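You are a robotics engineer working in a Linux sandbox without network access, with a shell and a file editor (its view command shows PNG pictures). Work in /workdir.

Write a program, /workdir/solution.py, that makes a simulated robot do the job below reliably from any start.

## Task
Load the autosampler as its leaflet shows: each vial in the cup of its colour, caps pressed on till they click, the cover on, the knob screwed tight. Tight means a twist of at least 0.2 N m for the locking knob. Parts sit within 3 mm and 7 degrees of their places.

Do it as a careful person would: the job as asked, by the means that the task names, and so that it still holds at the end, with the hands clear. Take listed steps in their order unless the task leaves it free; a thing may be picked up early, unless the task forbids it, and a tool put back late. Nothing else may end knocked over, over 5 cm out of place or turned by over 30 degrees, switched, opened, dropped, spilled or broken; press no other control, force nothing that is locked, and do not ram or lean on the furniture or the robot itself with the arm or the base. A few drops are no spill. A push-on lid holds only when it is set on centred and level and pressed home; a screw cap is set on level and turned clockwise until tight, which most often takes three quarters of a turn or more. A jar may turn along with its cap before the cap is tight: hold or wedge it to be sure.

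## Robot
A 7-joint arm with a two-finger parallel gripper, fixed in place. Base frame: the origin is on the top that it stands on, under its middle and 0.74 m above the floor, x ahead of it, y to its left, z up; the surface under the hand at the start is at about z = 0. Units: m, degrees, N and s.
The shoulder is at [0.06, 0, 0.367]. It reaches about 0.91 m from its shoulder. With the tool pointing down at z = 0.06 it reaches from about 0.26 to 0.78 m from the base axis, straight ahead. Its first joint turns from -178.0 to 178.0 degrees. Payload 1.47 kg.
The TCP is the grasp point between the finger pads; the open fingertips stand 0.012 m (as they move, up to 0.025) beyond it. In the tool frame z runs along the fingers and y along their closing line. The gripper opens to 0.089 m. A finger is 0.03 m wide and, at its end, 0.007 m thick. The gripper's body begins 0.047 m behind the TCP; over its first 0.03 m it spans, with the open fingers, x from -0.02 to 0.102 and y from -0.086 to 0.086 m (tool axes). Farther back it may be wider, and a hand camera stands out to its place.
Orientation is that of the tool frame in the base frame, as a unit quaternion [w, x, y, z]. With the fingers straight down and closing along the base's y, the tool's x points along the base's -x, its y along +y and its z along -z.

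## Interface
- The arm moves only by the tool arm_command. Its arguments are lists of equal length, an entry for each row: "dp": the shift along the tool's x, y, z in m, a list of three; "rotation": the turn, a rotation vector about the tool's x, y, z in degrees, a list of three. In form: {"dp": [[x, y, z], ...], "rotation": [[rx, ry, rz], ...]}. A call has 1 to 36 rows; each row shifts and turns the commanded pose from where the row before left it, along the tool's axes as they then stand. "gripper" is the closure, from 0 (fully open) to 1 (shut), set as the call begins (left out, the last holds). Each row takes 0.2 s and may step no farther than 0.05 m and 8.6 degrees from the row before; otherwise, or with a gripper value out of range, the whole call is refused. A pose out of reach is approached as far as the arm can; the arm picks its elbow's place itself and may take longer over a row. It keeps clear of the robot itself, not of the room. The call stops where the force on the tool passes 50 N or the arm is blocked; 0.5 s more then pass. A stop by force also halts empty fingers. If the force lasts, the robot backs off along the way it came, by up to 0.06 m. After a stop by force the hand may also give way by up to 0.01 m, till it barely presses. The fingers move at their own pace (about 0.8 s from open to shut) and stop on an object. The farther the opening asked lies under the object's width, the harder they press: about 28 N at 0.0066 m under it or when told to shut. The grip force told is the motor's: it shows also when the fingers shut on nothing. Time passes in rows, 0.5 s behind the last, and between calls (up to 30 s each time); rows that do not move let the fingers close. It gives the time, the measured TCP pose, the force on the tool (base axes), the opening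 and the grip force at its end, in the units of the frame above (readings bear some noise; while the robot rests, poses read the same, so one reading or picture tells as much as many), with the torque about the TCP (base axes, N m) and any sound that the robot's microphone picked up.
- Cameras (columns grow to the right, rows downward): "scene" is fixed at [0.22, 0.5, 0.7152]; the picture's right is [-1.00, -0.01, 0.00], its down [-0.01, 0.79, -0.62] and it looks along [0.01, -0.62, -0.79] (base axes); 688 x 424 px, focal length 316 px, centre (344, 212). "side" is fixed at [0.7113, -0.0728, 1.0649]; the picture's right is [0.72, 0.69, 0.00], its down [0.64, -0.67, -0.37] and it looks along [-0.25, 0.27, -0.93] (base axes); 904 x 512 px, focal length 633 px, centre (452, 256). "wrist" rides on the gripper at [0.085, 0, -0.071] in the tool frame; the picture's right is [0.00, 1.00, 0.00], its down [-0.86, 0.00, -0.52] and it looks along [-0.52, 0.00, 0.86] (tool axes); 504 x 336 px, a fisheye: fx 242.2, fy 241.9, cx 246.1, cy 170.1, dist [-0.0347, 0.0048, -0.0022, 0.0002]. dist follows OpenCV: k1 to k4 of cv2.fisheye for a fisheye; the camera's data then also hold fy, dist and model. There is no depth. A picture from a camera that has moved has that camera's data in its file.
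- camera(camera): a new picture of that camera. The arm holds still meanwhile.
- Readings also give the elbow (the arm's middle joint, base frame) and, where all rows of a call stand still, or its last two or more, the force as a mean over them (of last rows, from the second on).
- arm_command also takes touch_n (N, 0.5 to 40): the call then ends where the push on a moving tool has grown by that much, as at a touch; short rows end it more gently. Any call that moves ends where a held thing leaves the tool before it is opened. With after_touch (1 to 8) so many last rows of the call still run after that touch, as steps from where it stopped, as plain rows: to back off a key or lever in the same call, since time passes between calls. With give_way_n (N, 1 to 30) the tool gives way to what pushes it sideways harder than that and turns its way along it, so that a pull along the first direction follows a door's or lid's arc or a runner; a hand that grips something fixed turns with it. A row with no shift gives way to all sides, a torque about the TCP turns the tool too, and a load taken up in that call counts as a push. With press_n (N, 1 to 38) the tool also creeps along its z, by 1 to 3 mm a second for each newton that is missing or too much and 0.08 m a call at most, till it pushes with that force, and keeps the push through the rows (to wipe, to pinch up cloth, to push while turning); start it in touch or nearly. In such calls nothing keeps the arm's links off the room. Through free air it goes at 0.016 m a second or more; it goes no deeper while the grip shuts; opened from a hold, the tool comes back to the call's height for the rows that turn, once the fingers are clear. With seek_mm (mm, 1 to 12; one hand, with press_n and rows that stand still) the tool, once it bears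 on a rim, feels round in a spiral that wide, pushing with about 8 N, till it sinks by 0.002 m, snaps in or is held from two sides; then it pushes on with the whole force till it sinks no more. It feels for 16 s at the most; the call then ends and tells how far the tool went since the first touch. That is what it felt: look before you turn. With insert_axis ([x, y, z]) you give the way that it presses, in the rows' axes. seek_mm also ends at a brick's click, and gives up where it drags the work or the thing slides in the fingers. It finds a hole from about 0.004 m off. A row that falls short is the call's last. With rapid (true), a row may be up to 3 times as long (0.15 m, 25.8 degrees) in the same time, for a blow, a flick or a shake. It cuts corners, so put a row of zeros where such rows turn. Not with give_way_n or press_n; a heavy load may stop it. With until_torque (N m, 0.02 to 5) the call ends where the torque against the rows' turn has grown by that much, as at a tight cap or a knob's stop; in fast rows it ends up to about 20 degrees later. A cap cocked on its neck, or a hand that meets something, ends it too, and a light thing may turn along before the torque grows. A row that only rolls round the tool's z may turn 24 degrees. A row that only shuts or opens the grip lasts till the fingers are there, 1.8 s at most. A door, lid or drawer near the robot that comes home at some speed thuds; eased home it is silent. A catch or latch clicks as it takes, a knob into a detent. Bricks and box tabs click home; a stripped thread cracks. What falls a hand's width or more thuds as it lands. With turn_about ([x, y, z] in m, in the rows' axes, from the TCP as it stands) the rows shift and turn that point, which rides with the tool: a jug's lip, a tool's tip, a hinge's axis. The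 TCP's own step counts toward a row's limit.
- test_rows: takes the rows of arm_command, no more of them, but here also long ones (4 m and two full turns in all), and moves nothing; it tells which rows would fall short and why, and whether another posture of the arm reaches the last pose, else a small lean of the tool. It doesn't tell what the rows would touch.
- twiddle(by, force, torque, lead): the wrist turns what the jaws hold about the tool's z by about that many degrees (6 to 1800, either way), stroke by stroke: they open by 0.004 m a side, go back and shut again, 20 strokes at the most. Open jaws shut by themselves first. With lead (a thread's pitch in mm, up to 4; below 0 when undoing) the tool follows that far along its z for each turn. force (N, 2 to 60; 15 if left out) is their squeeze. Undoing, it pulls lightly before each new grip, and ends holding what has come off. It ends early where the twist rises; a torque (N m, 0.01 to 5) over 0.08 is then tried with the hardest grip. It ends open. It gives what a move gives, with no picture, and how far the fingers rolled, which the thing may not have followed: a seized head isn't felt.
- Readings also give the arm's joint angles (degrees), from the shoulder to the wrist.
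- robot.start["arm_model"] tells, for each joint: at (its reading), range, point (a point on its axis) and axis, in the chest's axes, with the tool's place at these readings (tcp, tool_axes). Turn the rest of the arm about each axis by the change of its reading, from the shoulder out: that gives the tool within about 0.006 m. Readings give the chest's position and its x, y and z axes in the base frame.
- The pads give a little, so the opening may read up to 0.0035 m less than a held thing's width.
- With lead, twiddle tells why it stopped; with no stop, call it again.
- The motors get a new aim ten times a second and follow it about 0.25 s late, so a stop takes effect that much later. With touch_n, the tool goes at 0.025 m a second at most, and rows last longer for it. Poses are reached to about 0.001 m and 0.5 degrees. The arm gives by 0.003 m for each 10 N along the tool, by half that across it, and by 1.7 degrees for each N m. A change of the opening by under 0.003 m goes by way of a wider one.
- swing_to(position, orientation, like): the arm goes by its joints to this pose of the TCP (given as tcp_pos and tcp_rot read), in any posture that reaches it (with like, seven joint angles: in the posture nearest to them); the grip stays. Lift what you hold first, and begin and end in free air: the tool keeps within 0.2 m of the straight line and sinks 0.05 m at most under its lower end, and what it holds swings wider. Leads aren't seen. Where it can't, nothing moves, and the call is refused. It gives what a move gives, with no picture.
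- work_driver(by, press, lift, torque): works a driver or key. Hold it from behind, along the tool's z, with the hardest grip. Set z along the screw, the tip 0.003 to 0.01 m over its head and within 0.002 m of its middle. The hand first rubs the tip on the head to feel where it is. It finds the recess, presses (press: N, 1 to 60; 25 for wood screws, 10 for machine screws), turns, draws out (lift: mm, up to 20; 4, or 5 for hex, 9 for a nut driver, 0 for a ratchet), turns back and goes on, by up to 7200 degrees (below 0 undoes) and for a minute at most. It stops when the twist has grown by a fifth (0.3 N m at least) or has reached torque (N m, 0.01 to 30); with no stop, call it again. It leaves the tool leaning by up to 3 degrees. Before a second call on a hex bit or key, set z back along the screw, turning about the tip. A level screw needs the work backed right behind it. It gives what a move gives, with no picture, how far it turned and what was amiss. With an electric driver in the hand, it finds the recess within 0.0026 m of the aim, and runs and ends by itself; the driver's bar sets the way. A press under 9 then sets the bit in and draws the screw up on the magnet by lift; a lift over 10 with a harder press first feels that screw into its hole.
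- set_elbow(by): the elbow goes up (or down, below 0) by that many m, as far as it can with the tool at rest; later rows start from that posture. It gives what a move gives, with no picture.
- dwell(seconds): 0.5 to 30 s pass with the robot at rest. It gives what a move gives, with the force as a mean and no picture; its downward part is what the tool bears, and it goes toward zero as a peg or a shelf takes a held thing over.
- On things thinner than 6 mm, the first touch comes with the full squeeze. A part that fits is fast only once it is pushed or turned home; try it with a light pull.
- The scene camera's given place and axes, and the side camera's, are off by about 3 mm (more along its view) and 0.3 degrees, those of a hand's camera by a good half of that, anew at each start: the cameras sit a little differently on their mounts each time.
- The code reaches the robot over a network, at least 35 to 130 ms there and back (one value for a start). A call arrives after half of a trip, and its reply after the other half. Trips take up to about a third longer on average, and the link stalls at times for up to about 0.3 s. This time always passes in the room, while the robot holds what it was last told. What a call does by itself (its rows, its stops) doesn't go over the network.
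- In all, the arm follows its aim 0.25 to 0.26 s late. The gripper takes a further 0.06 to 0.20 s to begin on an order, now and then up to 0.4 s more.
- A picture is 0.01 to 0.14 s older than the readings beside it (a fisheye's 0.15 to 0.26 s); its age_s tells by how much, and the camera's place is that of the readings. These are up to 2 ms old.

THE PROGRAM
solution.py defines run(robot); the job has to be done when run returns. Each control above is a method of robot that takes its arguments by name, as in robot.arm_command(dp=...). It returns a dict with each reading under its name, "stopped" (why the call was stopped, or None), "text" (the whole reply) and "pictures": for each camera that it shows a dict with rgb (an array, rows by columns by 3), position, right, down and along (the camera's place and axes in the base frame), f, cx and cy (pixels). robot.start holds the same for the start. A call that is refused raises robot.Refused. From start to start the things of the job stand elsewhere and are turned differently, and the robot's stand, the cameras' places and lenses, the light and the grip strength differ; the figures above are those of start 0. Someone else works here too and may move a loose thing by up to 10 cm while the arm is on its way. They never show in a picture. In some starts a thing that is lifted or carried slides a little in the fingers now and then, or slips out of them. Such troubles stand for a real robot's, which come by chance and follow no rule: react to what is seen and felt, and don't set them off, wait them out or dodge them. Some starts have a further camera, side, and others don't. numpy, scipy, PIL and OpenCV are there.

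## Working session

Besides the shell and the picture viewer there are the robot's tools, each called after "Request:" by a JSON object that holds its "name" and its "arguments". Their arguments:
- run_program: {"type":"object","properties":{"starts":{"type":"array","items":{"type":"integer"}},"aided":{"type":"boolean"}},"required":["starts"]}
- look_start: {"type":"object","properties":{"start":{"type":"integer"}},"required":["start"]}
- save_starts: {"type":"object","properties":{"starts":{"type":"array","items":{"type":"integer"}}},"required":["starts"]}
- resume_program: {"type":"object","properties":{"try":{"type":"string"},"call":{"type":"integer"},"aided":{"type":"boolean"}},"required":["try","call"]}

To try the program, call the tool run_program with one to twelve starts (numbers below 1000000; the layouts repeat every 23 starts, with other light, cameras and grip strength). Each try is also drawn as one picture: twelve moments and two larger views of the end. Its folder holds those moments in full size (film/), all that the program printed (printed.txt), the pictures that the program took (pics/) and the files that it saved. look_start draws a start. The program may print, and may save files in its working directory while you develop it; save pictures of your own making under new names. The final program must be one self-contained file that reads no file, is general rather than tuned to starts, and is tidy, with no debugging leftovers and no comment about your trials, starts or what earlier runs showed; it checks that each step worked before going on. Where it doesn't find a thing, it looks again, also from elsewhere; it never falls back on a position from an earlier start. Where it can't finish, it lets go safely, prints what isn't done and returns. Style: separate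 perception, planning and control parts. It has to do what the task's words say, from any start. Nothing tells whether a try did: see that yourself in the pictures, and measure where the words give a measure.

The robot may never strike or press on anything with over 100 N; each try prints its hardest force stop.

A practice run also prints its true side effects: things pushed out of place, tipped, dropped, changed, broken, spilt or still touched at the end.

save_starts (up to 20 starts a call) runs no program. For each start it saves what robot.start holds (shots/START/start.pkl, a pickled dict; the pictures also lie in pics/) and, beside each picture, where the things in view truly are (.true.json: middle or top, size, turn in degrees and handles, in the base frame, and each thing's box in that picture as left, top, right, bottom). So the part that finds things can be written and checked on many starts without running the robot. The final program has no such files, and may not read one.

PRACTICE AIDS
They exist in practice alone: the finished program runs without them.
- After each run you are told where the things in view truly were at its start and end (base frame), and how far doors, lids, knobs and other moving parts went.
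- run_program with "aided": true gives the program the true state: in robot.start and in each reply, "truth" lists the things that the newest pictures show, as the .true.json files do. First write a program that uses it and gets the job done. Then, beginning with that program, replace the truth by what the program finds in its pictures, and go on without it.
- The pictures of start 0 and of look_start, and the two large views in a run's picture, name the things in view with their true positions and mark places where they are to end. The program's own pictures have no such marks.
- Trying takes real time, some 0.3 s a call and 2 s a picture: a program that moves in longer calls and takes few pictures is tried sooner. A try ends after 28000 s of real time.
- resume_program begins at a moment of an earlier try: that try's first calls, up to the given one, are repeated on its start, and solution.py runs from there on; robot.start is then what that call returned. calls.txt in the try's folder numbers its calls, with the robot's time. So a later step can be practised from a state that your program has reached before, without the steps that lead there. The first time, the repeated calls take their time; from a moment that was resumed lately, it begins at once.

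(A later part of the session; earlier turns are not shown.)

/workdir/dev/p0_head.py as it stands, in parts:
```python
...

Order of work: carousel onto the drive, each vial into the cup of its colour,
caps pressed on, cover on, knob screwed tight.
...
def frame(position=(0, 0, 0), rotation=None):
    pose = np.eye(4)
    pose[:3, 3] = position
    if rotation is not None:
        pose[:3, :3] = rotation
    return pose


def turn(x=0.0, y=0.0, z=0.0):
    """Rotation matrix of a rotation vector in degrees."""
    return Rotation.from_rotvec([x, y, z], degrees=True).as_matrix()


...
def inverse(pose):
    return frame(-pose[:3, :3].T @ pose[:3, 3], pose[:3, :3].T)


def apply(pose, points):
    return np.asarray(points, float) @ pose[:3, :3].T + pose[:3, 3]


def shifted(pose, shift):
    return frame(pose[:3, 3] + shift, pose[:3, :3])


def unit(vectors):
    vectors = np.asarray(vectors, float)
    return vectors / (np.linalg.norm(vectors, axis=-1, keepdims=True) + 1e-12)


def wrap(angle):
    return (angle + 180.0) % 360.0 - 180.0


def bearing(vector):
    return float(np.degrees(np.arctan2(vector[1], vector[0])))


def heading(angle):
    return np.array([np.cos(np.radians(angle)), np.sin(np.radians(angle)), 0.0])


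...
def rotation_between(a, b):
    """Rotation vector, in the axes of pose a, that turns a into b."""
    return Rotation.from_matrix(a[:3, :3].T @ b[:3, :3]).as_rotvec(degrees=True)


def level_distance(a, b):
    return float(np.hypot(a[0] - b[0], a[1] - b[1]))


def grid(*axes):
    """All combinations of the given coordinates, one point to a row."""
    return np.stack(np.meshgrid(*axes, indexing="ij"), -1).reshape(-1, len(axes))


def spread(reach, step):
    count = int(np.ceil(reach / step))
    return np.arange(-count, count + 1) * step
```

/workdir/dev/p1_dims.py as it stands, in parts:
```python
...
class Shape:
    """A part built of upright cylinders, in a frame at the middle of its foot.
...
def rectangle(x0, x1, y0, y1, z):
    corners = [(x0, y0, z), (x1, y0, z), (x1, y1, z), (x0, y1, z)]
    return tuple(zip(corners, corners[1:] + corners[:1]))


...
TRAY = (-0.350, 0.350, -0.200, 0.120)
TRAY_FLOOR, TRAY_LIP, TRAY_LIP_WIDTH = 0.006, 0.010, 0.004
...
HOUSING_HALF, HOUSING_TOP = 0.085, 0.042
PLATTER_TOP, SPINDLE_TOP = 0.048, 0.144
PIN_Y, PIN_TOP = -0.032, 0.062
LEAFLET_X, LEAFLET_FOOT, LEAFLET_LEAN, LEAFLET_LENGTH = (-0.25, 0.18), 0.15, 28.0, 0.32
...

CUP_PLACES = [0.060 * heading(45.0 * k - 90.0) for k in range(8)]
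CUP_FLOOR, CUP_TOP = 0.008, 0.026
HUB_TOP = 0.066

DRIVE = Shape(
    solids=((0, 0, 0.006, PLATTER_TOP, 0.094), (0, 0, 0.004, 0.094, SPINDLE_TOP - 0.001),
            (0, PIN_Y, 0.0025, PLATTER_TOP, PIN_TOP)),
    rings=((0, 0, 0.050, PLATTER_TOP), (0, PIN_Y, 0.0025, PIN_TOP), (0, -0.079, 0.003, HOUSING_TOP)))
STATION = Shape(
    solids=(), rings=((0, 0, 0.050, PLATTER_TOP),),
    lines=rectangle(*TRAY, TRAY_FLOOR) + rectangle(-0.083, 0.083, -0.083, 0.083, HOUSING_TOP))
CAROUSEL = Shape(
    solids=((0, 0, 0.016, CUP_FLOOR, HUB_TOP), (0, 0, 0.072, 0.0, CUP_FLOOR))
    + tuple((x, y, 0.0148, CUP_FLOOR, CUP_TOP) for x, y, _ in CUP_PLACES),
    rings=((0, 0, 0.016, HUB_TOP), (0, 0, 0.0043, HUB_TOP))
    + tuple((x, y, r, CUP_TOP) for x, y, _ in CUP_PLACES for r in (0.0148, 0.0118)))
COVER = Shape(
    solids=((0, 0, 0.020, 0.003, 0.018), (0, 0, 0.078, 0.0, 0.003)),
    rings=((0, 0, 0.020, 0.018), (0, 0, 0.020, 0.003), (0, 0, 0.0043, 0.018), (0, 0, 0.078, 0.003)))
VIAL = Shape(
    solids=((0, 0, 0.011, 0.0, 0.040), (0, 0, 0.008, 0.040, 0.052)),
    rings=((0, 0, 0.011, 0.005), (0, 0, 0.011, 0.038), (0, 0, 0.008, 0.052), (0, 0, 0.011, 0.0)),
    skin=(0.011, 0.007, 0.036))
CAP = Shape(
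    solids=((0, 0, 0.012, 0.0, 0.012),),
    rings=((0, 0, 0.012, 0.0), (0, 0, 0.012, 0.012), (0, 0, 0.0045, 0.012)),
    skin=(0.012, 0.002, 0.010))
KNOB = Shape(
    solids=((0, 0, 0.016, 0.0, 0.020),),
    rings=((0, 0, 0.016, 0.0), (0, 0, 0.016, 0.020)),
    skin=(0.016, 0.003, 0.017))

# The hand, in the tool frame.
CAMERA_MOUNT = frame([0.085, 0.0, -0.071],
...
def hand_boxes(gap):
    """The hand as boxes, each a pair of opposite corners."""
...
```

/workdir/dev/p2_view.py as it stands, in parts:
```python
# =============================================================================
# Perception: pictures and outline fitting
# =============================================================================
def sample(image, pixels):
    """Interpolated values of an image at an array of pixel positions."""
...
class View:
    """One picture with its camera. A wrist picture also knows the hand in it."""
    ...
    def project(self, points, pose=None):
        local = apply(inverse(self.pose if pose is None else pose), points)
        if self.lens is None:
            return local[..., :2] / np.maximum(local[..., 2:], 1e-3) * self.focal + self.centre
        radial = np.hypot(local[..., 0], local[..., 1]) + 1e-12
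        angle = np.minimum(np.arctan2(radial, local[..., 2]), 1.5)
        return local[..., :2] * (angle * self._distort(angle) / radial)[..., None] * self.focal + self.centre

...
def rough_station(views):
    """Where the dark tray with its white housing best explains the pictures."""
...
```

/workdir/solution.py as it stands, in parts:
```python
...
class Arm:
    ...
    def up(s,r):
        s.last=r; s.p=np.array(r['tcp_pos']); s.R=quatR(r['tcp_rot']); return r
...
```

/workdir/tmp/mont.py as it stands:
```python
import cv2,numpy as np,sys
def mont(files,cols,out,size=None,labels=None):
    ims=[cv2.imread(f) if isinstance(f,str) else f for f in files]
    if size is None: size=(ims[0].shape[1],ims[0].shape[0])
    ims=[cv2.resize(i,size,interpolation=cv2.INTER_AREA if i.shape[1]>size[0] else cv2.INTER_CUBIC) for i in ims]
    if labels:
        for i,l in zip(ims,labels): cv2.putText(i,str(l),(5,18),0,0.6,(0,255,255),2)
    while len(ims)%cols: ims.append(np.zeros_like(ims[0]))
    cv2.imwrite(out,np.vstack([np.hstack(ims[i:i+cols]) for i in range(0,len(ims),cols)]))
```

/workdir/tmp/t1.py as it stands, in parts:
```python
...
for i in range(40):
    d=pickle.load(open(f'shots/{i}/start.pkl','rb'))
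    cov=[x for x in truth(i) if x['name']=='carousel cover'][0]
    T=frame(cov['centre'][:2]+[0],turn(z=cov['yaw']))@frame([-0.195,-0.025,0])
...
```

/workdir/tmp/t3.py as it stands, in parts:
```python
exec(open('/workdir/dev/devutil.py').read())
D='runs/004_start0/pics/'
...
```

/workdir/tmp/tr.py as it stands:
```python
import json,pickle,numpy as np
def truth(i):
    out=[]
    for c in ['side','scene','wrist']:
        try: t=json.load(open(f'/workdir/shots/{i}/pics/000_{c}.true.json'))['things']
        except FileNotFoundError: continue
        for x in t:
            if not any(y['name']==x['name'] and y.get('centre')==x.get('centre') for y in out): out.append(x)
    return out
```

View /workdir/tmp/m1.png

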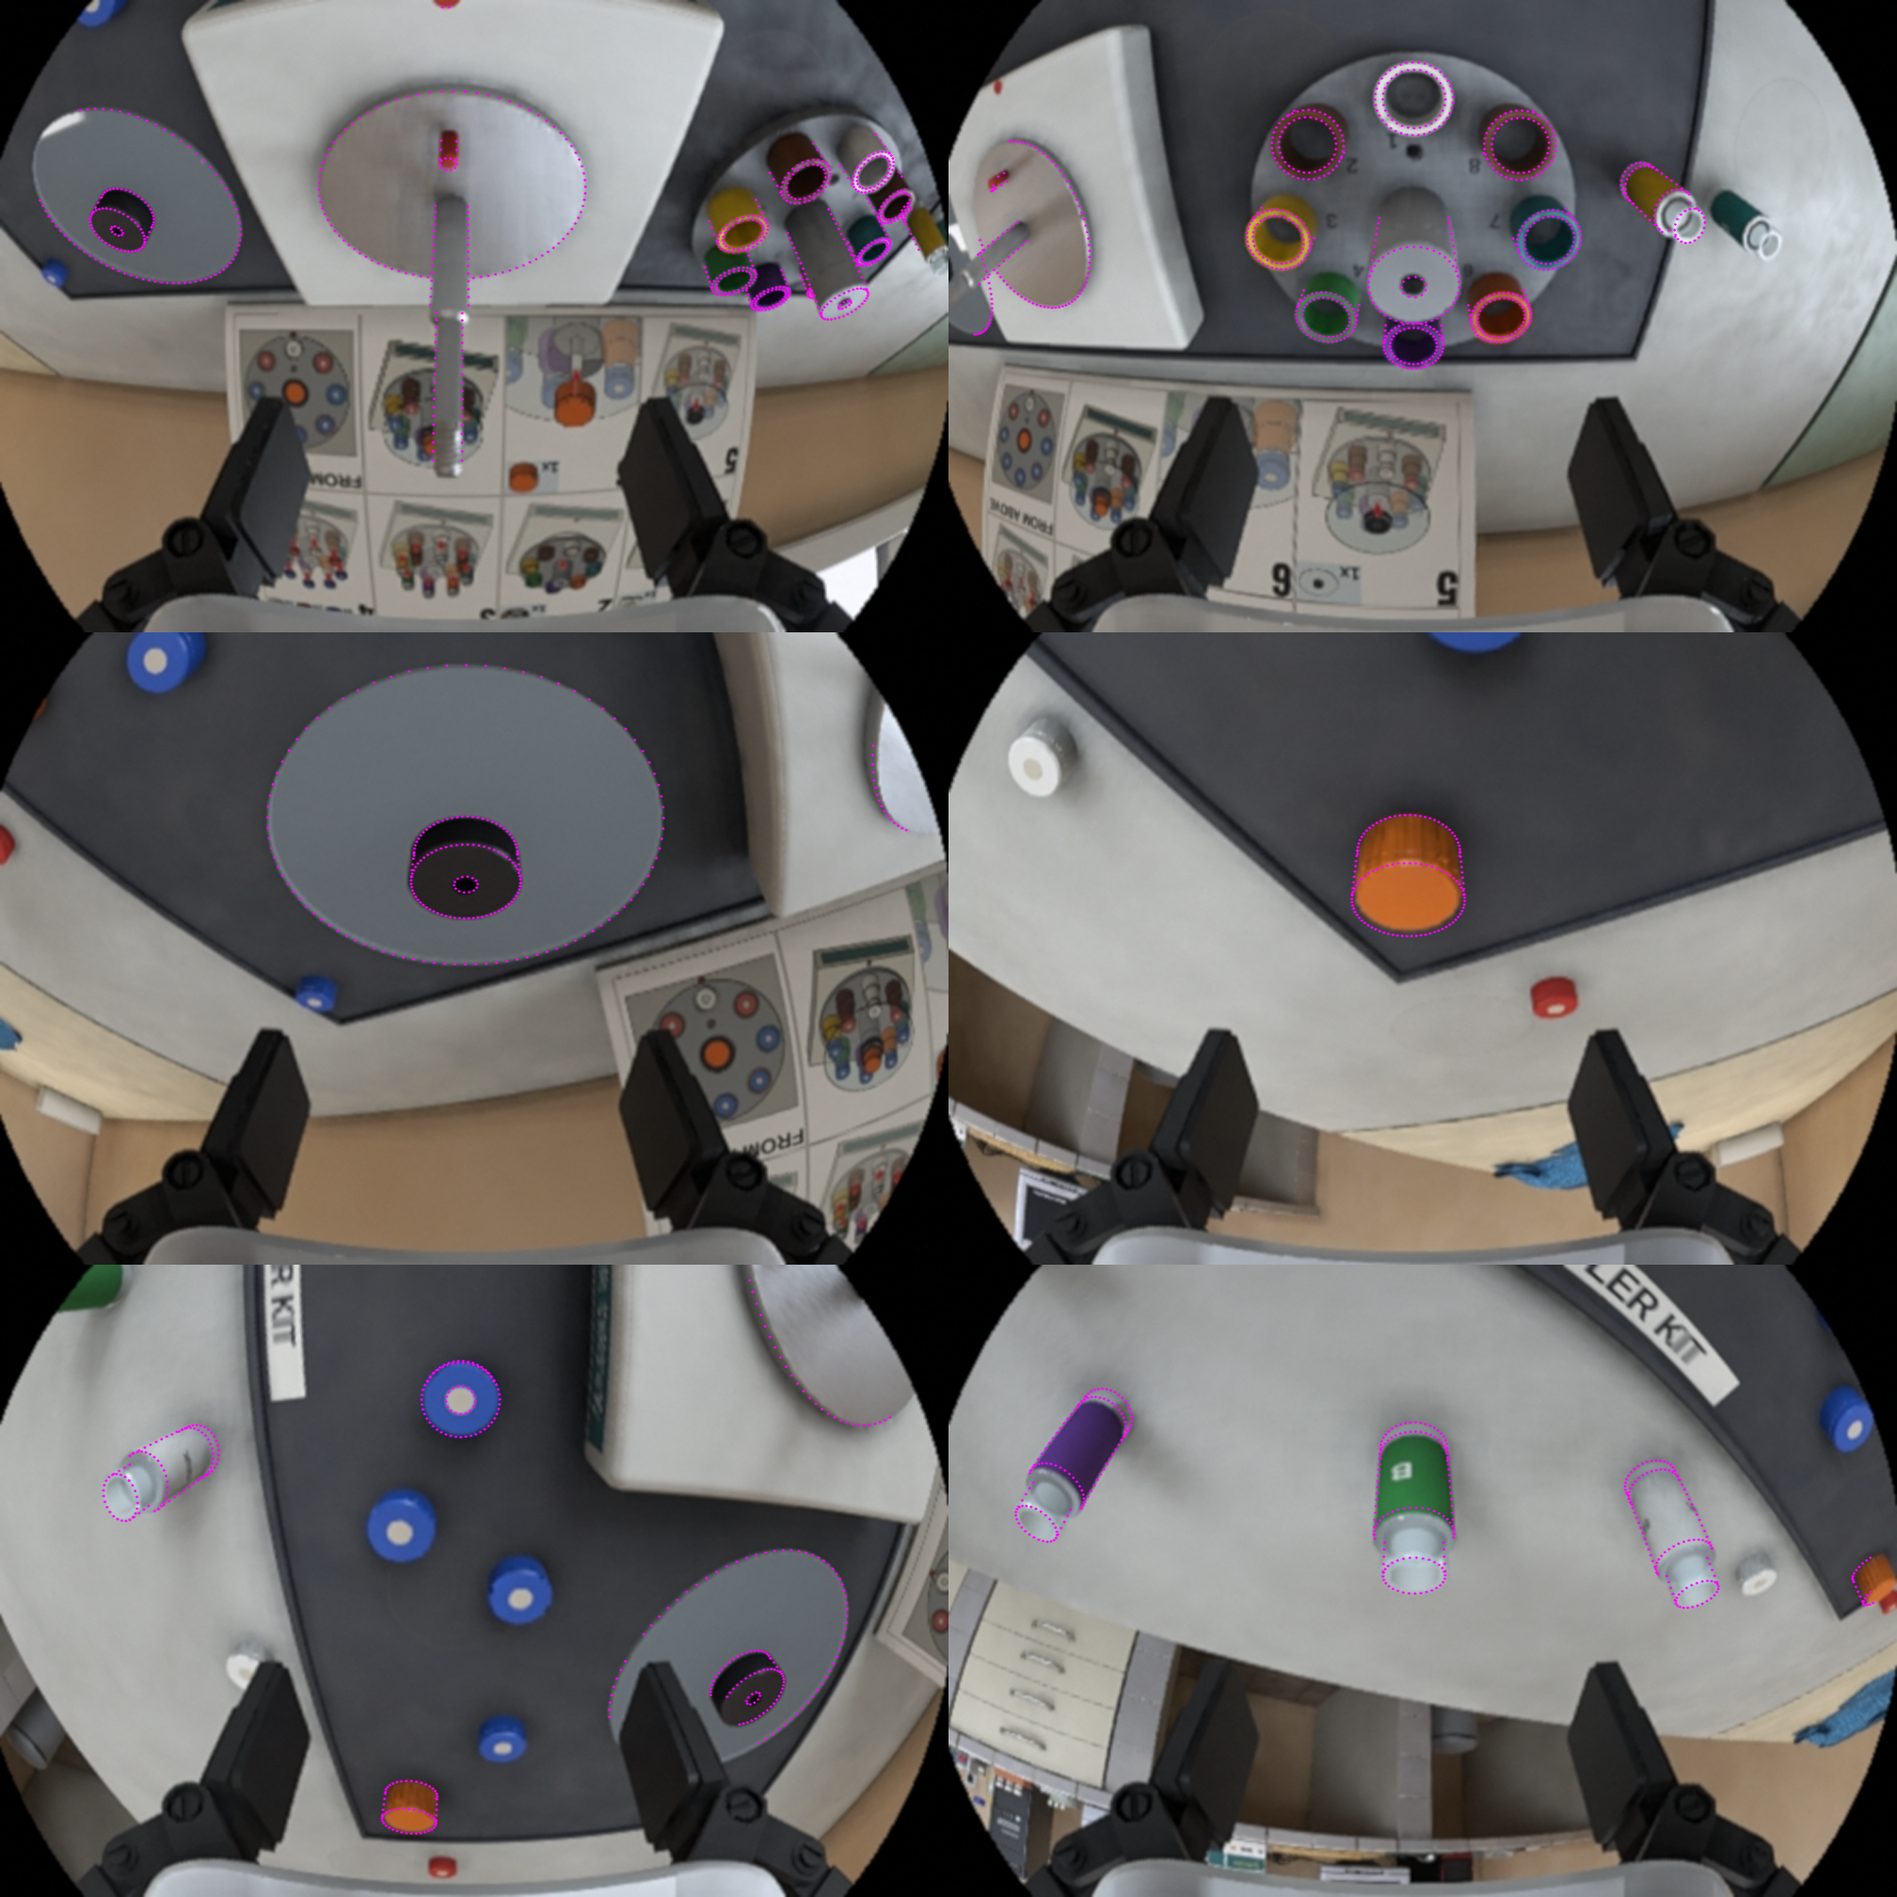

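```bash
cd /workdir; python3 - <<'E'
import re
s=open('dev/p1_dims.py').read()
a=s.index('CUP_PLACES ='); b=s.index('# The hand, in the tool frame.')
s=s[:a]+'''CUP_PLACES = [0.060 * heading(45.0 * k - 90.0) for k in range(8)]
CUP_FLOOR, CUP_TOP = 0.008, 0.028
HUB_TOP = 0.066

DRIVE = Shape(
    solids=((0, 0, 0.006, PLATTER_TOP, 0.094), (0, 0, 0.004, 0.094, SPINDLE_TOP - 0.001),
            (0, PIN_Y, 0.0025, PLATTER_TOP, PIN_TOP)),
    rings=((0, 0, 0.0497, PLATTER_TOP - 0.0003), (0, PIN_Y, 0.0025, PIN_TOP), (0, -0.079, 0.003, 0.0427)))
STATION = Shape(
    solids=(), rings=((0, 0, 0.050, PLATTER_TOP),),
    lines=rectangle(*TRAY, TRAY_FLOOR) + rectangle(-0.083, 0.083, -0.083, 0.083, HOUSING_TOP))
CAROUSEL = Shape(
    solids=((0, 0, 0.0164, CUP_FLOOR, HUB_TOP), (0, 0, 0.078, 0.0, CUP_FLOOR))
    + tuple((x, y, 0.0149, CUP_FLOOR, CUP_TOP) for x, y, _ in CUP_PLACES),
    rings=((0, 0, 0.0164, HUB_TOP), (0, 0, 0.0042, HUB_TOP), (0, 0, 0.078, CUP_FLOOR))
    + tuple((x, y, r, CUP_TOP) for x, y, _ in CUP_PLACES for r in (0.0149, 0.0114)))
COVER = Shape(
    solids=((0, 0, 0.0209, 0.004, 0.018), (0, 0, 0.078, 0.0, 0.003)),
    rings=((0, 0, 0.0208, 0.0176), (0, 0, 0.0209, 0.004), (0, 0, 0.004, 0.018), (0, 0, 0.078, 0.003)))
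VIAL = Shape(
    solids=((0, 0, 0.0111, 0.0, 0.041), (0, 0, 0.008, 0.041, 0.052)),
    rings=((0, 0, 0.0111, 0.007), (0, 0, 0.0111, 0.040), (0, 0, 0.008, 0.052), (0, 0, 0.011, 0.0005)),
    skin=(0.0111, 0.010, 0.037))
CAP = Shape(
    solids=((0, 0, 0.0118, 0.0, 0.0117),),
    rings=((0, 0, 0.0118, 0.0003), (0, 0, 0.0117, 0.0116), (0, 0, 0.0044, 0.012)),
    skin=(0.0118, 0.002, 0.010))
KNOB = Shape(
    solids=((0, 0, 0.015, 0.0, 0.018),),
    rings=((0, 0, 0.015, 0.0), (0, 0, 0.015, 0.0178)),
    skin=(0.015, 0.003, 0.015))

'''+s[b:]
s=s.replace('PIN_Y, PIN_TOP = -0.032, 0.062','PIN_Y, PIN_TOP = -0.032, 0.060')
open('dev/p1_dims.py','w').write(s)
E
cat >> dev/devutil.py <<'E'
from tr import truth
def true_station(i):
    cov=[x for x in truth(i%23) if x['name']=='carousel cover'][0]
    return frame(cov['centre'][:2]+[0],turn(z=cov['yaw']))@frame([-0.195,-0.025,0])
E
cat > tmp/t4.py <<'E'
exec(open('/workdir/dev/devutil.py').read())
im=np.full((700,1200,3),255,np.uint8); px=lambda p:(int(600+p[0]*1000),int(200-p[1]*1000))
cv2.rectangle(im,px((TRAY[0],TRAY[2])),px((TRAY[1],TRAY[3])),(0,0,0)); cv2.rectangle(im,px((-.085,-.085)),px((.085,.085)),(0,0,0))
for i in range(23):
    S=inverse(true_station(i)); T=truth(i); P=[]
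    for x in T:
        p=apply(S,x['centre']); col={'snap cap':(255,0,0),'vial carousel':(0,160,0),'carousel cover':(0,0,0)}.get(x['name'],(0,0,255))
        cv2.circle(im,px(p),6,col,1)
        if 'carousel' not in x['name']: P.append(x['centre'][:2])
    P=np.array(P); d=np.linalg.norm(P[:,None]-P,axis=-1)+np.eye(len(P)); r=np.hypot(P[:,0]-0.06,P[:,1])
    cv2.putText(im,str(i),px(apply(S,[0.06,0,0])),0,0.4,(0,100,100))
    print(i,'mindist',d.min().round(3),'r',np.sort(r)[[0,1,-3,-2,-1]].round(3),'near',P[r.argmin()])
ims=[]
for i in (1,2,3,5,6,9,12,15,19,21):
    v=View(pickle.load(open(f'shots/{i}/start.pkl','rb'))['pictures']['scene'])
    g=grid(np.arange(0.3,-0.3,-0.0025),np.arange(-0.3,0.3,0.0025),[0.1])[:,[1,0,2]]; t=sample(v.rgb,v.project(g)).reshape(240,240,3)[...,::-1].astype(np.uint8).copy()
    cv2.rectangle(t,(int((-.14+.3)*400),int((.3-.21)*400)),(int((.14+.3)*400),int((.3+.13)*400)),(0,255,255)); cv2.putText(t,str(i),(5,15),0,0.5,(0,255,255)); ims.append(t)
cv2.imwrite('tmp/m1.png',np.vstack([im,np.hstack(ims[:5]),np.hstack(ims[5:])]))
a,b=truth(8),truth(31)
print([x['centre'] for x in a if x['centre'] not in [y['centre'] for y in b]],[x['centre'] for x in b if x['centre'] not in [y['centre'] for y in a]])
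E
python3 tmp/t4.py
```

```text
0 mindist 0.048 r [0.25  0.276 0.57  0.581 0.651] near [0.292 0.094]
1 mindist 0.048 r [0.143 0.215 0.684 0.717 0.783] near [ 0.159 -0.103]
2 mindist 0.052 r [0.143 0.18  0.684 0.692 0.734] near [ 0.194 -0.049]
3 mindist 0.045 r [0.241 0.298 0.704 0.706 0.73 ] near [0.084 0.24 ]
4 mindist 0.044 r [0.318 0.326 0.644 0.739 0.807] near [ 0.377 -0.028]
5 mindist 0.048 r [0.305 0.308 0.506 0.67  0.757] near [0.274 0.217]
6 mindist 0.044 r [0.293 0.321 0.63  0.663 0.812] near [0.344 0.073]
7 mindist 0.048 r [0.254 0.286 0.656 0.692 0.713] near [ 0.099 -0.251]
8 mindist 0.046 r [0.208 0.264 0.646 0.653 0.801] near [0.217 0.136]
9 mindist 0.063 r [0.219 0.291 0.654 0.72  0.832] near [0.199 0.169]
10 mindist 0.047 r [0.248 0.295 0.571 0.649 0.743] near [0.214 0.195]
11 mindist 0.039 r [0.286 0.314 0.61  0.625 0.662] near [ 0.233 -0.228]
12 mindist 0.042 r [0.208 0.251 0.504 0.571 0.632] near [ 0.267 -0.018]
13 mindist 0.047 r [0.207 0.25  0.665 0.776 0.812] near [0.263 0.038]
14 mindist 0.046 r [0.206 0.302 0.637 0.749 0.82 ] near [0.266 0.011]
15 mindist 0.063 r [0.164 0.187 0.659 0.722 0.784] near [ 0.107 -0.157]
16 mindist 0.039 r [0.211 0.258 0.648 0.683 0.756] near [ 0.269 -0.031]
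17 mindist 0.039 r [0.218 0.274 0.646 0.767 0.794] near [ 0.212 -0.156]
18 mindist 0.041 r [0.189 0.323 0.637 0.723 0.794] near [ 0.205 -0.121]
19 mindist 0.043 r [0.191 0.27  0.553 0.621 0.624] near [ 0.098 -0.187]
20 mindist 0.054 r [0.224 0.237 0.614 0.63  0.734] near [ 0.275 -0.064]
21 mindist 0.041 r [0.173 0.247 0.691 0.76  0.793] near [0.149 0.148]
22 mindist 0.046 r [0.198 0.209 0.626 0.696 0.827] near [0.257 0.017]
[[0.656, 0.248, 0.032], [0.217, 0.136, 0.006], [0.456, 0.167, 0.012]] [[0.655, 0.248, 0.032], [0.216, 0.136, 0.006], [0.456, 0.168, 0.012]]
```

View /workdir/tmp/m1.png

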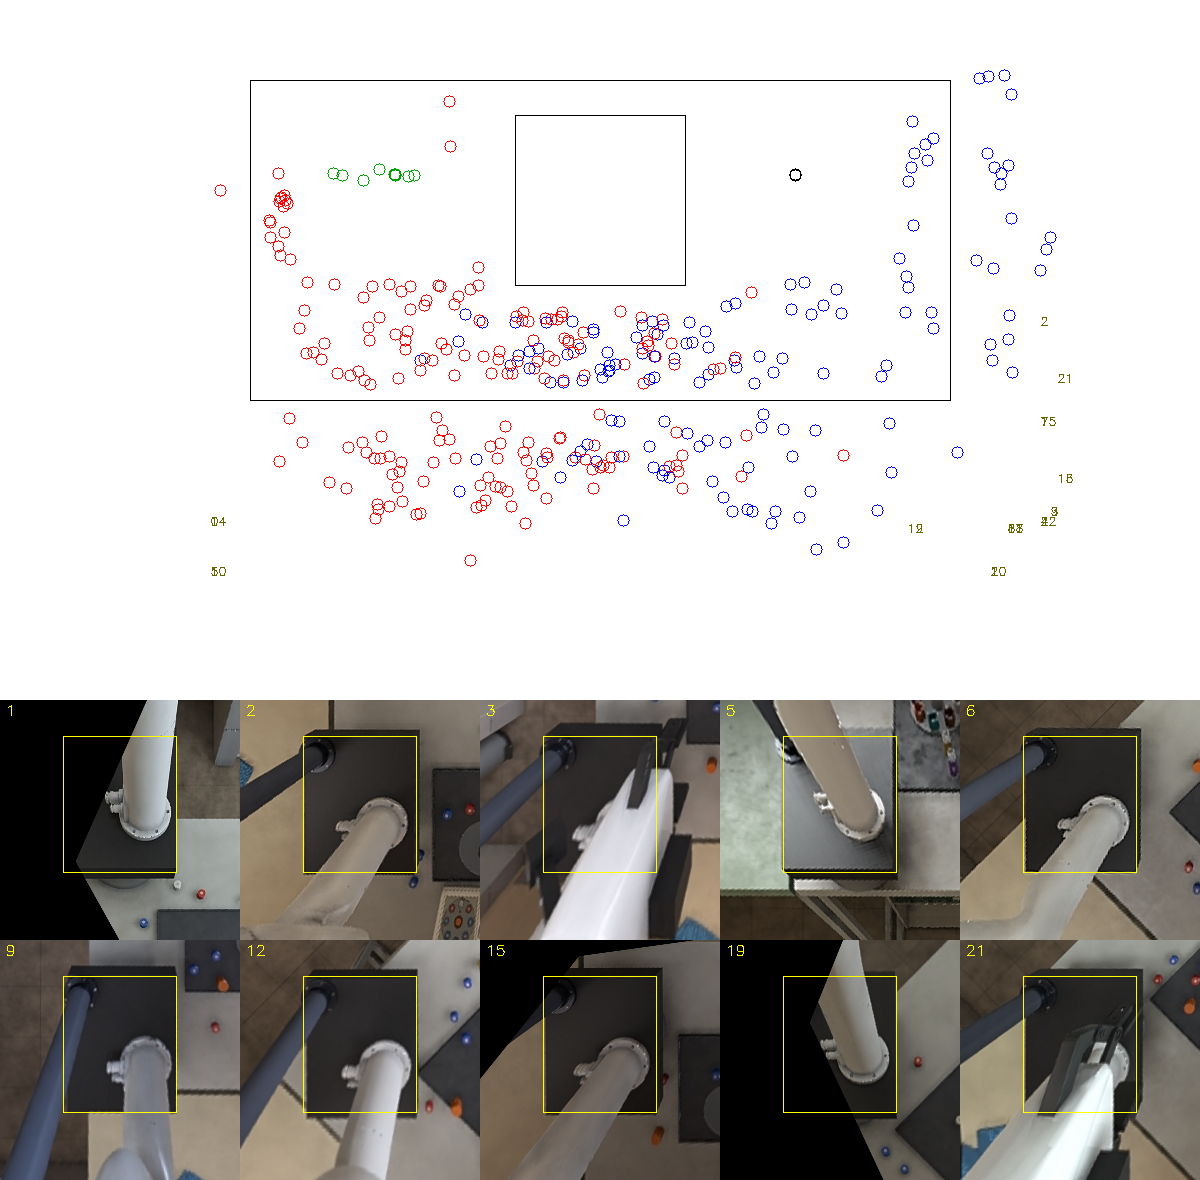

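```bash
cd /workdir; cat > dev/p4_plan.py <<'E'
# =============================================================================
# Planning
# =============================================================================

SHOULDER = np.array([0.06, 0.0, 0.0])
STAND = ((-0.14, -0.13, 0.065), (0.14, 0.21, 0.10))
TRAVEL_HEIGHT = 0.215
ROLL_LIMIT = 150.0


def tool_pose(position, yaw, tilt=0.0):
    """Fingers down, the camera's side toward yaw, the tips tilted toward that side."""
    return frame(position, turn(z=yaw) @ np.diag([1.0, -1.0, -1.0]) @ turn(y=tilt))


def yaw_of(tool):
    return wrap(bearing(tool[:2, 1]) + 90.0)


def tilt_of(tool):
    return float(np.degrees(np.arctan2(tool[2, 0], -tool[2, 2])))


def azimuth(position):
    return bearing(position[:3] - SHOULDER)


def roll_of(tool):
    """The tool's yaw from the arm's own direction, which the last joint has to give."""
    return wrap(yaw_of(tool) - azimuth(tool[:3, 3]))


def backed_off(tool, distance):
    return tool @ frame([0.0, 0.0, -distance])


def at_height(tool, height):
    return shifted(tool, (height - tool[2, 3]) * UP)


def straight_path(start, goal, step=0.04, step_turn=7.5):
    spin = rotation_between(start, goal)
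    shift = goal[:3, 3] - start[:3, 3]
    count = int(np.ceil(max(np.linalg.norm(shift) / step, np.linalg.norm(spin) / step_turn, 1e-6)))
    return [frame(start[:3, 3] + share * shift, start[:3, :3] @ turn(*(share * spin)))
            for share in np.arange(1, count + 1) / count]


def sweeping_path(start, goal):
    """Poses round the arm's first axis, turning the tool the way that its last joint allows."""
    ends = np.array([(level_distance(tool[:3, 3], SHOULDER), azimuth(tool[:3, 3]), tool[2, 3],
                      roll_of(tool), tilt_of(tool)) for tool in (start, goal)])
    change = ends[1] - ends[0]
    length = np.linalg.norm([change[0], np.radians(change[1]) * ends[:, 0].max(), change[2]])
    count = int(np.ceil(max(length / 0.04, np.hypot(change[1] + change[3], change[4]) / 7.5, 1e-6)))
    stops = ends[0] + (np.arange(1, count) / count)[:, None] * change
    return [tool_pose(SHOULDER + radius * heading(way) + z * UP, way + roll, tilt)
            for radius, way, z, roll, tilt in stops] + [goal]


class Kinematics:
    """The arm's joints, solved for many poses at once in the posture with the elbow up."""

    def __init__(self, start):
        model = start["arm_model"]
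        chest = frame(start["chest position"], np.array(start["chest axes"]).T)
        self.zero, self.limits = np.radians(model["at"]), np.radians(model["range"])
        self.points = apply(chest, model["point"])
        self.axes = unit(np.array(model["axis"]) @ chest[:3, :3].T)
        self.tool = chest @ frame(model["tcp"], np.array(model["tool_axes"]).T)

    def forward(self, angles):
        pose = np.tile(np.eye(4), (len(angles), 1, 1))
        points, axes = [], []
        for point, axis, change in zip(self.points, self.axes, (angles - self.zero).T):
            points.append(pose[:, :3, :3] @ point + pose[:, :3, 3])
            axes.append(pose[:, :3, :3] @ axis)
            joint = np.tile(np.eye(4), (len(angles), 1, 1))
            joint[:, :3, :3] = Rotation.from_rotvec(np.outer(change, axis)).as_matrix()
            joint[:, :3, 3] = point - joint[:, :3, :3] @ point
            pose = pose @ joint
        return pose @ self.tool, np.stack(points, 1), np.stack(axes, 1)

    def solve(self, tools):
        """Joint angles for each pose, and how far they keep from their limits (below 0: out of reach)."""
        angles = np.radians([(azimuth(t[:3, 3]), 25, 0, 110, 0, 45, -roll_of(t)) for t in tools])
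        tools = np.array(tools)
        calm = np.zeros((len(tools), 1, 7))
        calm[:, 0, 2], calm[:, 0, 4] = 0.02, 0.0
        for _ in range(25):
            reached, points, axes = self.forward(angles)
            spin = Rotation.from_matrix(tools[:, :3, :3] @ reached[:, :3, :3].transpose(0, 2, 1)).as_rotvec()
            error = np.hstack([tools[:, :3, 3] - reached[:, :3, 3], 0.3 * spin, -0.02 * angles[:, 2:3]])
            motion = np.concatenate([np.cross(axes, reached[:, None, :3, 3] - points), 0.3 * axes], 2)
            slopes = np.concatenate([motion.transpose(0, 2, 1), calm], 1)
            back = slopes.transpose(0, 2, 1)
            step = np.linalg.solve(back @ slopes + 2e-5 * np.eye(7), back @ error[..., None])[..., 0]
            angles = np.clip(angles + np.clip(step, -0.3, 0.3), *self.limits.T)
        angles, limits = np.degrees(angles), np.degrees(self.limits)
        margin = np.minimum(angles - limits[:, 0], limits[:, 1] - angles)
        margin[:, 3] = np.minimum(margin[:, 3], angles[:, 3] - 35.0)
        margin[:, [4, 6]] -= 15.0
        return angles, np.where(np.linalg.norm(error[:, :6], axis=1) < 5e-4, margin.min(1), -1.0)


def box_distance(points, low, high):
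    beyond = np.maximum(np.array(low) - points, points - np.array(high))
    return np.linalg.norm(np.maximum(beyond, 0.0), axis=-1) + np.minimum(beyond.max(-1), 0.0)


def solid_distance(points, solid):
    x, y, radius, bottom, top = solid
    outward = np.hypot(points[..., 0] - x, points[..., 1] - y) - radius
    beyond = np.maximum(bottom - points[..., 2], points[..., 2] - top)
    return np.hypot(np.maximum(outward, 0), np.maximum(beyond, 0)) + np.minimum(np.maximum(outward, beyond), 0)


@functools.lru_cache
def hand_points(gap):
    """Points over the surface of the hand and the wrist."""
    clouds = []
    wrist = np.array([[(-0.05, -0.05, -0.30), (0.05, 0.05, -0.17)]])
    for low, high in np.concatenate([hand_boxes(gap), wrist]):
        step = 0.006 if high[2] > -0.03 else 0.011 if high[2] > -0.07 else 0.025
        points = grid(*(np.linspace(a, b, int(np.ceil((b - a) / step)) + 1) for a, b in zip(low, high)))
        clouds.append(points[box_distance(points, low, high) > -1e-6])
    return np.concatenate(clouds)


def shape_points(shape):
    """Points over the side of each of a shape's cylinders."""
    return np.array([(x, y, z) + radius * heading(angle) for x, y, radius, bottom, top in shape.solids
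                     for z in np.linspace(bottom, top, 4) for angle in np.arange(0, 360, 0.4 / radius)])


class Surroundings:
    """What the hand has to keep clear of: the fixtures and the given (shape, pose) pairs."""

    def __init__(self, station, things):
        self.to_station = inverse(station)
        self.things = [(shape, pose[:3, 3], inverse(pose)) for shape, pose in things]
        self.to_leaflet = inverse(station @ frame([0.0, LEAFLET_FOOT, 0.0], turn(x=-LEAFLET_LEAN)))

    def over_floor(self, points):
        """Height of the lowest point over the bench, the tray or its lip."""
        x, y, z = apply(self.to_station, points).T
        beyond = np.maximum.reduce([TRAY[0] - x, x - TRAY[1], TRAY[2] - y, y - TRAY[3]])
        floor = np.select([beyond > 0.003, beyond > -TRAY_LIP_WIDTH - 0.003], [0.0, TRAY_LIP], TRAY_FLOOR)
        return float((z - floor).min())

    def clearance(self, points):
        """Distance from the points to the nearest fixture or thing."""
        local = apply(self.to_station, points)
        half = HOUSING_HALF
        gaps = [box_distance(local, (-half, -half, -1.0), (half, half, HOUSING_TOP)),
                solid_distance(local, (0, 0, 0.050, 0.0, PLATTER_TOP)),
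                solid_distance(local, (0, 0, 0.006, 0.0, SPINDLE_TOP)),
                WALL_Y - local[:, 1] - 0.01,
                box_distance(apply(self.to_leaflet, points), (LEAFLET_X[0], 0.0, -0.1),
                             (LEAFLET_X[1], 0.2, LEAFLET_LENGTH)) - 0.006,
                box_distance(points, *STAND) - 0.003,
                solid_distance(points, (0.0, 0.0, 0.115, -1.0, 0.1)),
                solid_distance(points, (*SHOULDER[:2], 0.075, 0.1, 0.5))]
        low, high = points.min(0), points.max(0)
        for shape, position, to_shape in self.things:
            if box_distance(position, low, high) < shape.radius + shape.height + 0.02:
                near = apply(to_shape, points[np.linalg.norm(points - position, axis=1) < shape.radius + 0.09])
                gaps += [solid_distance(near, solid) for solid in shape.solids if len(near)]
        return float(min(gap.min() for gap in gaps))

    def hand_clearance(self, tools, gap):
        """The least clearance of the hand over these poses; below 0 if it would touch the floor."""
        points = np.concatenate([apply(tool, hand_points(round(gap, 3))) for tool in tools])
        height = self.over_floor(points)
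        return self.clearance(points) if height > 0.0008 else height - 0.001


def best_pose(kinematics, options, judge, tries=60):
    """The best of some (cost, tool poses) options that the arm reaches; judge adds a cost or gives None."""
    if not options:
        return None
    margins = kinematics.solve([tool for _, tools in options for tool in tools])[1]
    margins = margins.reshape(len(options), -1).min(1)
    reachable = sorted(((cost + 2.0 * max(0.0, 12.0 - margin), index)
                        for index, ((cost, _), margin) in enumerate(zip(options, margins)) if margin > 2.0))
    best = (np.inf, None)
    for cost, index in reachable:
        if cost >= best[0]:
            break
        extra = judge(options[index][1])
        if extra is not None and cost + extra < best[0]:
            best = (cost + extra, options[index][1])
    return best[1]


def plan_look(kinematics, surroundings, target, distance, roll=0.0, tilt=0.0):
    """A pose, near this roll and tilt, whose picture has the target in its free upper part."""
    options = []
    for own_roll, own_tilt, stretch in grid(spread(ROLL_LIMIT, 15.0), np.arange(-30, 51, 10), [1.0, 1.25, 1.5]):
        tool = tool_pose((0, 0, 0), azimuth(target) + own_roll, own_tilt)
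        in_tool = CAMERA_MOUNT[:3, 3] + distance * stretch * (turn(y=-19.0) @ UP)
        tool = shifted(tool, target - tool[:3, :3] @ in_tool)
        if abs(roll_of(tool)) <= ROLL_LIMIT:
            options.append((0.3 * abs(own_roll - roll) + abs(own_tilt - tilt) + 80 * (stretch - 1), [tool]))
    found = best_pose(kinematics, options, lambda tools: 0.0 if surroundings.hand_clearance(
        [tools[0], shifted(tools[0], 0.06 * UP)], FULL_GAP) > 0.015 else None)
    return found and found[0]


E
cat > dev/p5_ctrl.py <<'E'
# =============================================================================
# Control
# =============================================================================

class Trouble(Exception):
    """A step did not go as planned; the job looks again and decides what to do."""


class Arm:
    """Moves the tool to poses in the base frame and takes pictures."""

    def __init__(self, robot):
        self.robot = robot
        self.kinematics = Kinematics(robot.start)
        self.mount_error = np.eye(4)
        self.reading_error = np.zeros(3)
        self.reading = robot.start

    @property
    def pose(self):
        w, x, y, z = self.reading["tcp_rot"]
        return frame(np.array(self.reading["tcp_pos"]) + self.reading_error,
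                     Rotation.from_quat([x, y, z, w]).as_matrix())

    @property
    def gap(self):
        return self.reading["finger_gap"]

    def call(self, name, **arguments):
        self.reading = getattr(self.robot, name)(**arguments)
        return self.reading

    def look(self):
        view = View(self.robot.camera(camera="wrist")["pictures"]["wrist"], self.gap, self.mount_error)
        self.reading_error = view.tool[:3, 3] - self.reading["tcp_pos"]
        return view

    def follow(self, path, rest=2, **options):
        """Run rows through the poses of a path, then rest. Tells why it was stopped, if it was."""
        rows = [np.r_[(inverse(a) @ b)[:3, 3], rotation_between(a, b)] for a, b in zip([self.pose] + path, path)]
        rows = np.array(rows + [np.zeros(6)] * rest)
        for first in range(0, len(rows), 36):
            part = rows[first:first + 36]
            self.call("arm_command", dp=part[:, :3].tolist(), rotation=part[:, 3:].tolist(), **options)
            if self.reading["stopped"]:
                break
        return self.reading["stopped"]

    def is_at(self, goal, tolerance):
        return (np.linalg.norm(self.pose[:3, 3] - goal[:3, 3]) < tolerance
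                and np.linalg.norm(rotation_between(self.pose, goal)) < max(0.4, 400 * tolerance))

    def swing(self, goal):
        angles, _ = self.kinematics.solve([goal])
        x, y, z, w = Rotation.from_matrix(goal[:3, :3]).as_quat().tolist()
        try:
            self.call("swing_to", position=goal[:3, 3].tolist(), orientation=[w, x, y, z], like=angles[0].tolist())
        except self.robot.Refused as refusal:
            raise Trouble(f"no way to swing there: {refusal}")

    def travel(self, goal, height=TRAVEL_HEIGHT):
        """Go up, across and down to a pose."""
        start = self.pose
        above = [at_height(tool, max(height, tool[2, 3])) for tool in (start, goal)]
        path = straight_path(start, above[0]) + sweeping_path(*above) + straight_path(above[1], goal)
        self.follow(path)
        if not self.is_at(goal, 0.012):
            self.follow(straight_path(self.pose, at_height(self.pose, max(self.pose[2, 3], 0.27))))
            self.swing(at_height(goal, max(goal[2, 3], 0.27)))
            self.follow(straight_path(self.pose, goal))
            if not self.is_at(goal, 0.012):
                raise Trouble("the arm does not get there")


E
cat > dev/hook.py <<'E'


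# ---- development log
import json as _json, time as _time
np.set_printoptions(precision=4, suppress=True, linewidth=170)
_call, _look = Arm.call, Arm.look
_log = open("log.txt", "a")
_n = [0]
def log(*a):
    print(*a, file=_log, flush=True)
def _logged_call(self, name, **k):
    r = _call(self, name, **k); _n[0] += 1
    skip = ('text', 'pictures', 'truth', 'tcp_pos', 'tcp_rot', 'ft_force', 'wrist_torque', 'finger_gap', 'grip_force', 'joint angles', 'elbow', 'chest position', 'chest axes', 'clock', 'stopped', "joints allow a turn about the tool's z of")
    extra = {a: (b[:110] if isinstance(b, str) else b) for a, b in r.items() if a not in skip}
    opts = {a: (np.round(b, 3).tolist() if not isinstance(b, bool) else b) for a, b in k.items() if a not in ('dp', 'rotation', 'position', 'orientation', 'like')}
    log('  #%d %.1f %s n%d %s ->' % (_n[0], r['clock'], name[:5], len(k.get('dp', [])), opts or ''), np.round(self.pose[:3, 3] * 1e3, 1), 'r%.0f t%.1f' % (roll_of(self.pose), tilt_of(self.pose)),
        'F', r['ft_force'], 'Tz', r['wrist_torque'][2], 'g%.1f/%.0f' % (r['finger_gap'] * 1e3, r['grip_force']), np.round(r['joint angles']).astype(int).tolist(), extra or '')
    return r
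_pics = [0]
def _logged_look(self):
    v = _look(self); _n[0] += 1; _pics[0] += 1; v.number = _pics[0]
    log('  #%d picture %d' % (_n[0], _pics[0]))
    with open('views.jsonl', 'a') as f:
        f.write(_json.dumps(dict(gap=self.gap, mount=self.mount_error.tolist(), clock=self.reading['clock'])) + '\n')
    return v
Arm.call, Arm.look = _logged_call, _logged_look
E
cat > dev/e4.py <<'E'
def run(robot):
    arm = Arm(robot)
    views = [View(p, arm.gap if n == 'wrist' else None) for n, p in robot.start['pictures'].items()]
    station = rough_station(views)
    log('station', station.tolist())
    world = Surroundings(station, [])
    here = apply(station, [0, 0, 0.06])
    plan = [(here, 0.30, 0, 0), (here, 0.21, -130, 10), (here, 0.21, -45, -15), (here, 0.21, 45, 15), (here, 0.21, 130, -10)]
    for k, (x, y) in enumerate([(-0.3, 0.0), (-0.27, -0.25), (0, -0.25), (0.27, -0.25), (0.36, 0.02)]):
        for roll in ((60, -60) if k % 2 == 0 else (-60, 60)):
            plan.append((apply(station, [x, y, 0.01]), 0.32, roll, 0))
    for target, d, roll, tilt in plan:
        t = _time.time(); pose = plan_look(arm.kinematics, world, target, d, roll, tilt)
        log('look', target, roll, tilt, round(_time.time() - t, 2), None if pose is None else np.round(arm.kinematics.solve([pose])[0][0]))
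        if pose is None: continue
        try: arm.travel(pose); arm.look()
        except Trouble as e: log('TROUBLE', e)
E
cat > build.sh <<'E'
#!/bin/sh
# build.sh            -> final program;  build.sh dev [experiment] -> with the development log
cd /workdir
if [ "$1" = dev ]; then cat dev/p[0-9]_*.py dev/hook.py $2 > solution.py; else cat dev/p[0-9]_*.py > solution.py; fi
python3 -m py_compile solution.py && wc -l solution.py
E
sh build.sh dev dev/e4.py
```

```text
825 solution.py
```

Request:
{"name": "run_program", "arguments": {"starts": [1,2]}}

```text
start 1: the program ran to its end; ended at 67 s after 30 calls; force stops 0; side effects: none; picture: runs/008_start1/film.png
truly, at the start (base frame, m): vial carousel middle [0.655, -0.4, 0.039], turned 180.0 degrees; blank vial middle [0.771, -0.328, 0.032], turned -113.0 degrees; standard vial middle [0.517, -0.09, 0.026], turned 89.0 degrees; autosampler vial middle [0.713, -0.202, 0.032], turned -90.0 degrees; autosampler vial middle [0.427, -0.119, 0.026], turned 128.0 degrees; autosampler vial middle [0.669, -0.116, 0.026], turned 106.0 degrees; autosampler vial middle [0.66, -0.291, 0.032], turned -130.0 degrees; autosampler vial middle [0.76, -0.157, 0.026], turned -27.0 degrees; standard vial middle [0.475, -0.118, 0.026], turned 24.0 degrees; carousel cover middle [0.255, -0.4, 0.015], turned -180.0 degrees; snap cap middle [0.159, -0.103, 0.006], turned -90.0 degrees; snap cap middle [0.521, -0.224, 0.012], turned 34.0 degrees; snap cap middle [0.058, -0.215, 0.006], turned -114.0 degrees; snap cap middle [0.363, -0.142, 0.006], turned -31.0 degrees; snap cap middle [0.414, -0.238, 0.012], turned -111.0 degrees; snap cap middle [0.427, -0.055, 0.006], turned -132.0 degrees
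truly, at the end (base frame, m): vial carousel middle [0.655, -0.4, 0.039], turned 180.0 degrees; blank vial middle [0.771, -0.328, 0.032], turned -113.0 degrees; standard vial middle [0.517, -0.09, 0.026], turned 89.0 degrees; autosampler vial middle [0.713, -0.202, 0.032], turned -90.0 degrees; autosampler vial middle [0.427, -0.119, 0.026], turned 128.0 degrees; autosampler vial middle [0.669, -0.116, 0.026], turned 106.0 degrees; autosampler vial middle [0.66, -0.291, 0.032], turned -130.0 degrees; autosampler vial middle [0.76, -0.157, 0.026], turned -27.0 degrees; standard vial middle [0.475, -0.118, 0.026], turned 24.0 degrees; carousel cover middle [0.255, -0.4, 0.015], turned -180.0 degrees; snap cap middle [0.159, -0.103, 0.006], turned -90.0 degrees; snap cap middle [0.521, -0.224, 0.012], turned 34.0 degrees; snap cap middle [0.058, -0.215, 0.006], turned -114.0 degrees; snap cap middle [0.363, -0.142, 0.006], turned -31.0 degrees; snap cap middle [0.414, -0.238, 0.012], turned -111.0 degrees; snap cap middle [0.427, -0.055, 0.006], turned -132.0 degrees

start 2: the program ran to its end; ended at 68 s after 30 calls; force stops 0; side effects: none; picture: runs/008_start2/film.png
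truly, at the start (base frame, m): vial carousel middle [0.758, -0.15, 0.039], turned 75.0 degrees; blank vial middle [0.742, 0.046, 0.032], turned 6.0 degrees; standard vial middle [0.646, 0.05, 0.032], turned -77.0 degrees; autosampler vial middle [0.793, 0.028, 0.032], turned -180.0 degrees; autosampler vial middle [0.651, 0.114, 0.026], turned 1.0 degrees; autosampler vial middle [0.476, 0.039, 0.032], turned 141.0 degrees; autosampler vial middle [0.725, 0.193, 0.026], turned 173.0 degrees; autosampler vial middle [0.418, 0.163, 0.026], turned -121.0 degrees; standard vial middle [0.603, 0.133, 0.026], turned -87.0 degrees; carousel cover middle [0.305, -0.15, 0.015], turned 180.0 degrees; snap cap middle [0.408, 0.017, 0.012], turned 16.0 degrees; snap cap middle [0.635, -0.011, 0.012], turned -14.0 degrees; snap cap middle [0.096, -0.249, 0.006], turned -140.0 degrees; snap cap middle [0.194, -0.049, 0.012], turned 150.0 degrees; snap cap middle [0.562, 0.023, 0.012], turned 35.0 degrees; snap cap middle [0.113, -0.172, 0.006], turned 142.0 degrees
truly, at the end (base frame, m): vial carousel middle [0.758, -0.15, 0.039], turned 75.0 degrees; blank vial middle [0.742, 0.046, 0.032], turned 6.0 degrees; standard vial middle [0.646, 0.05, 0.032], turned -77.0 degrees; autosampler vial middle [0.793, 0.028, 0.032], turned -180.0 degrees; autosampler vial middle [0.651, 0.114, 0.026], turned 1.0 degrees; autosampler vial middle [0.476, 0.039, 0.032], turned 141.0 degrees; autosampler vial middle [0.725, 0.193, 0.026], turned 173.0 degrees; autosampler vial middle [0.418, 0.163, 0.026], turned -121.0 degrees; standard vial middle [0.603, 0.133, 0.026], turned -87.0 degrees; carousel cover middle [0.305, -0.15, 0.015], turned 180.0 degrees; snap cap middle [0.408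, 0.017, 0.012], turned 16.0 degrees; snap cap middle [0.635, -0.011, 0.012], turned -14.0 degrees; snap cap middle [0.096, -0.249, 0.006], turned -140.0 degrees; snap cap middle [0.194, -0.049, 0.012], turned 150.0 degrees; snap cap middle [0.562, 0.023, 0.012], turned 35.0 degrees; snap cap middle [0.113, -0.172, 0.006], turned 142.0 degrees
```

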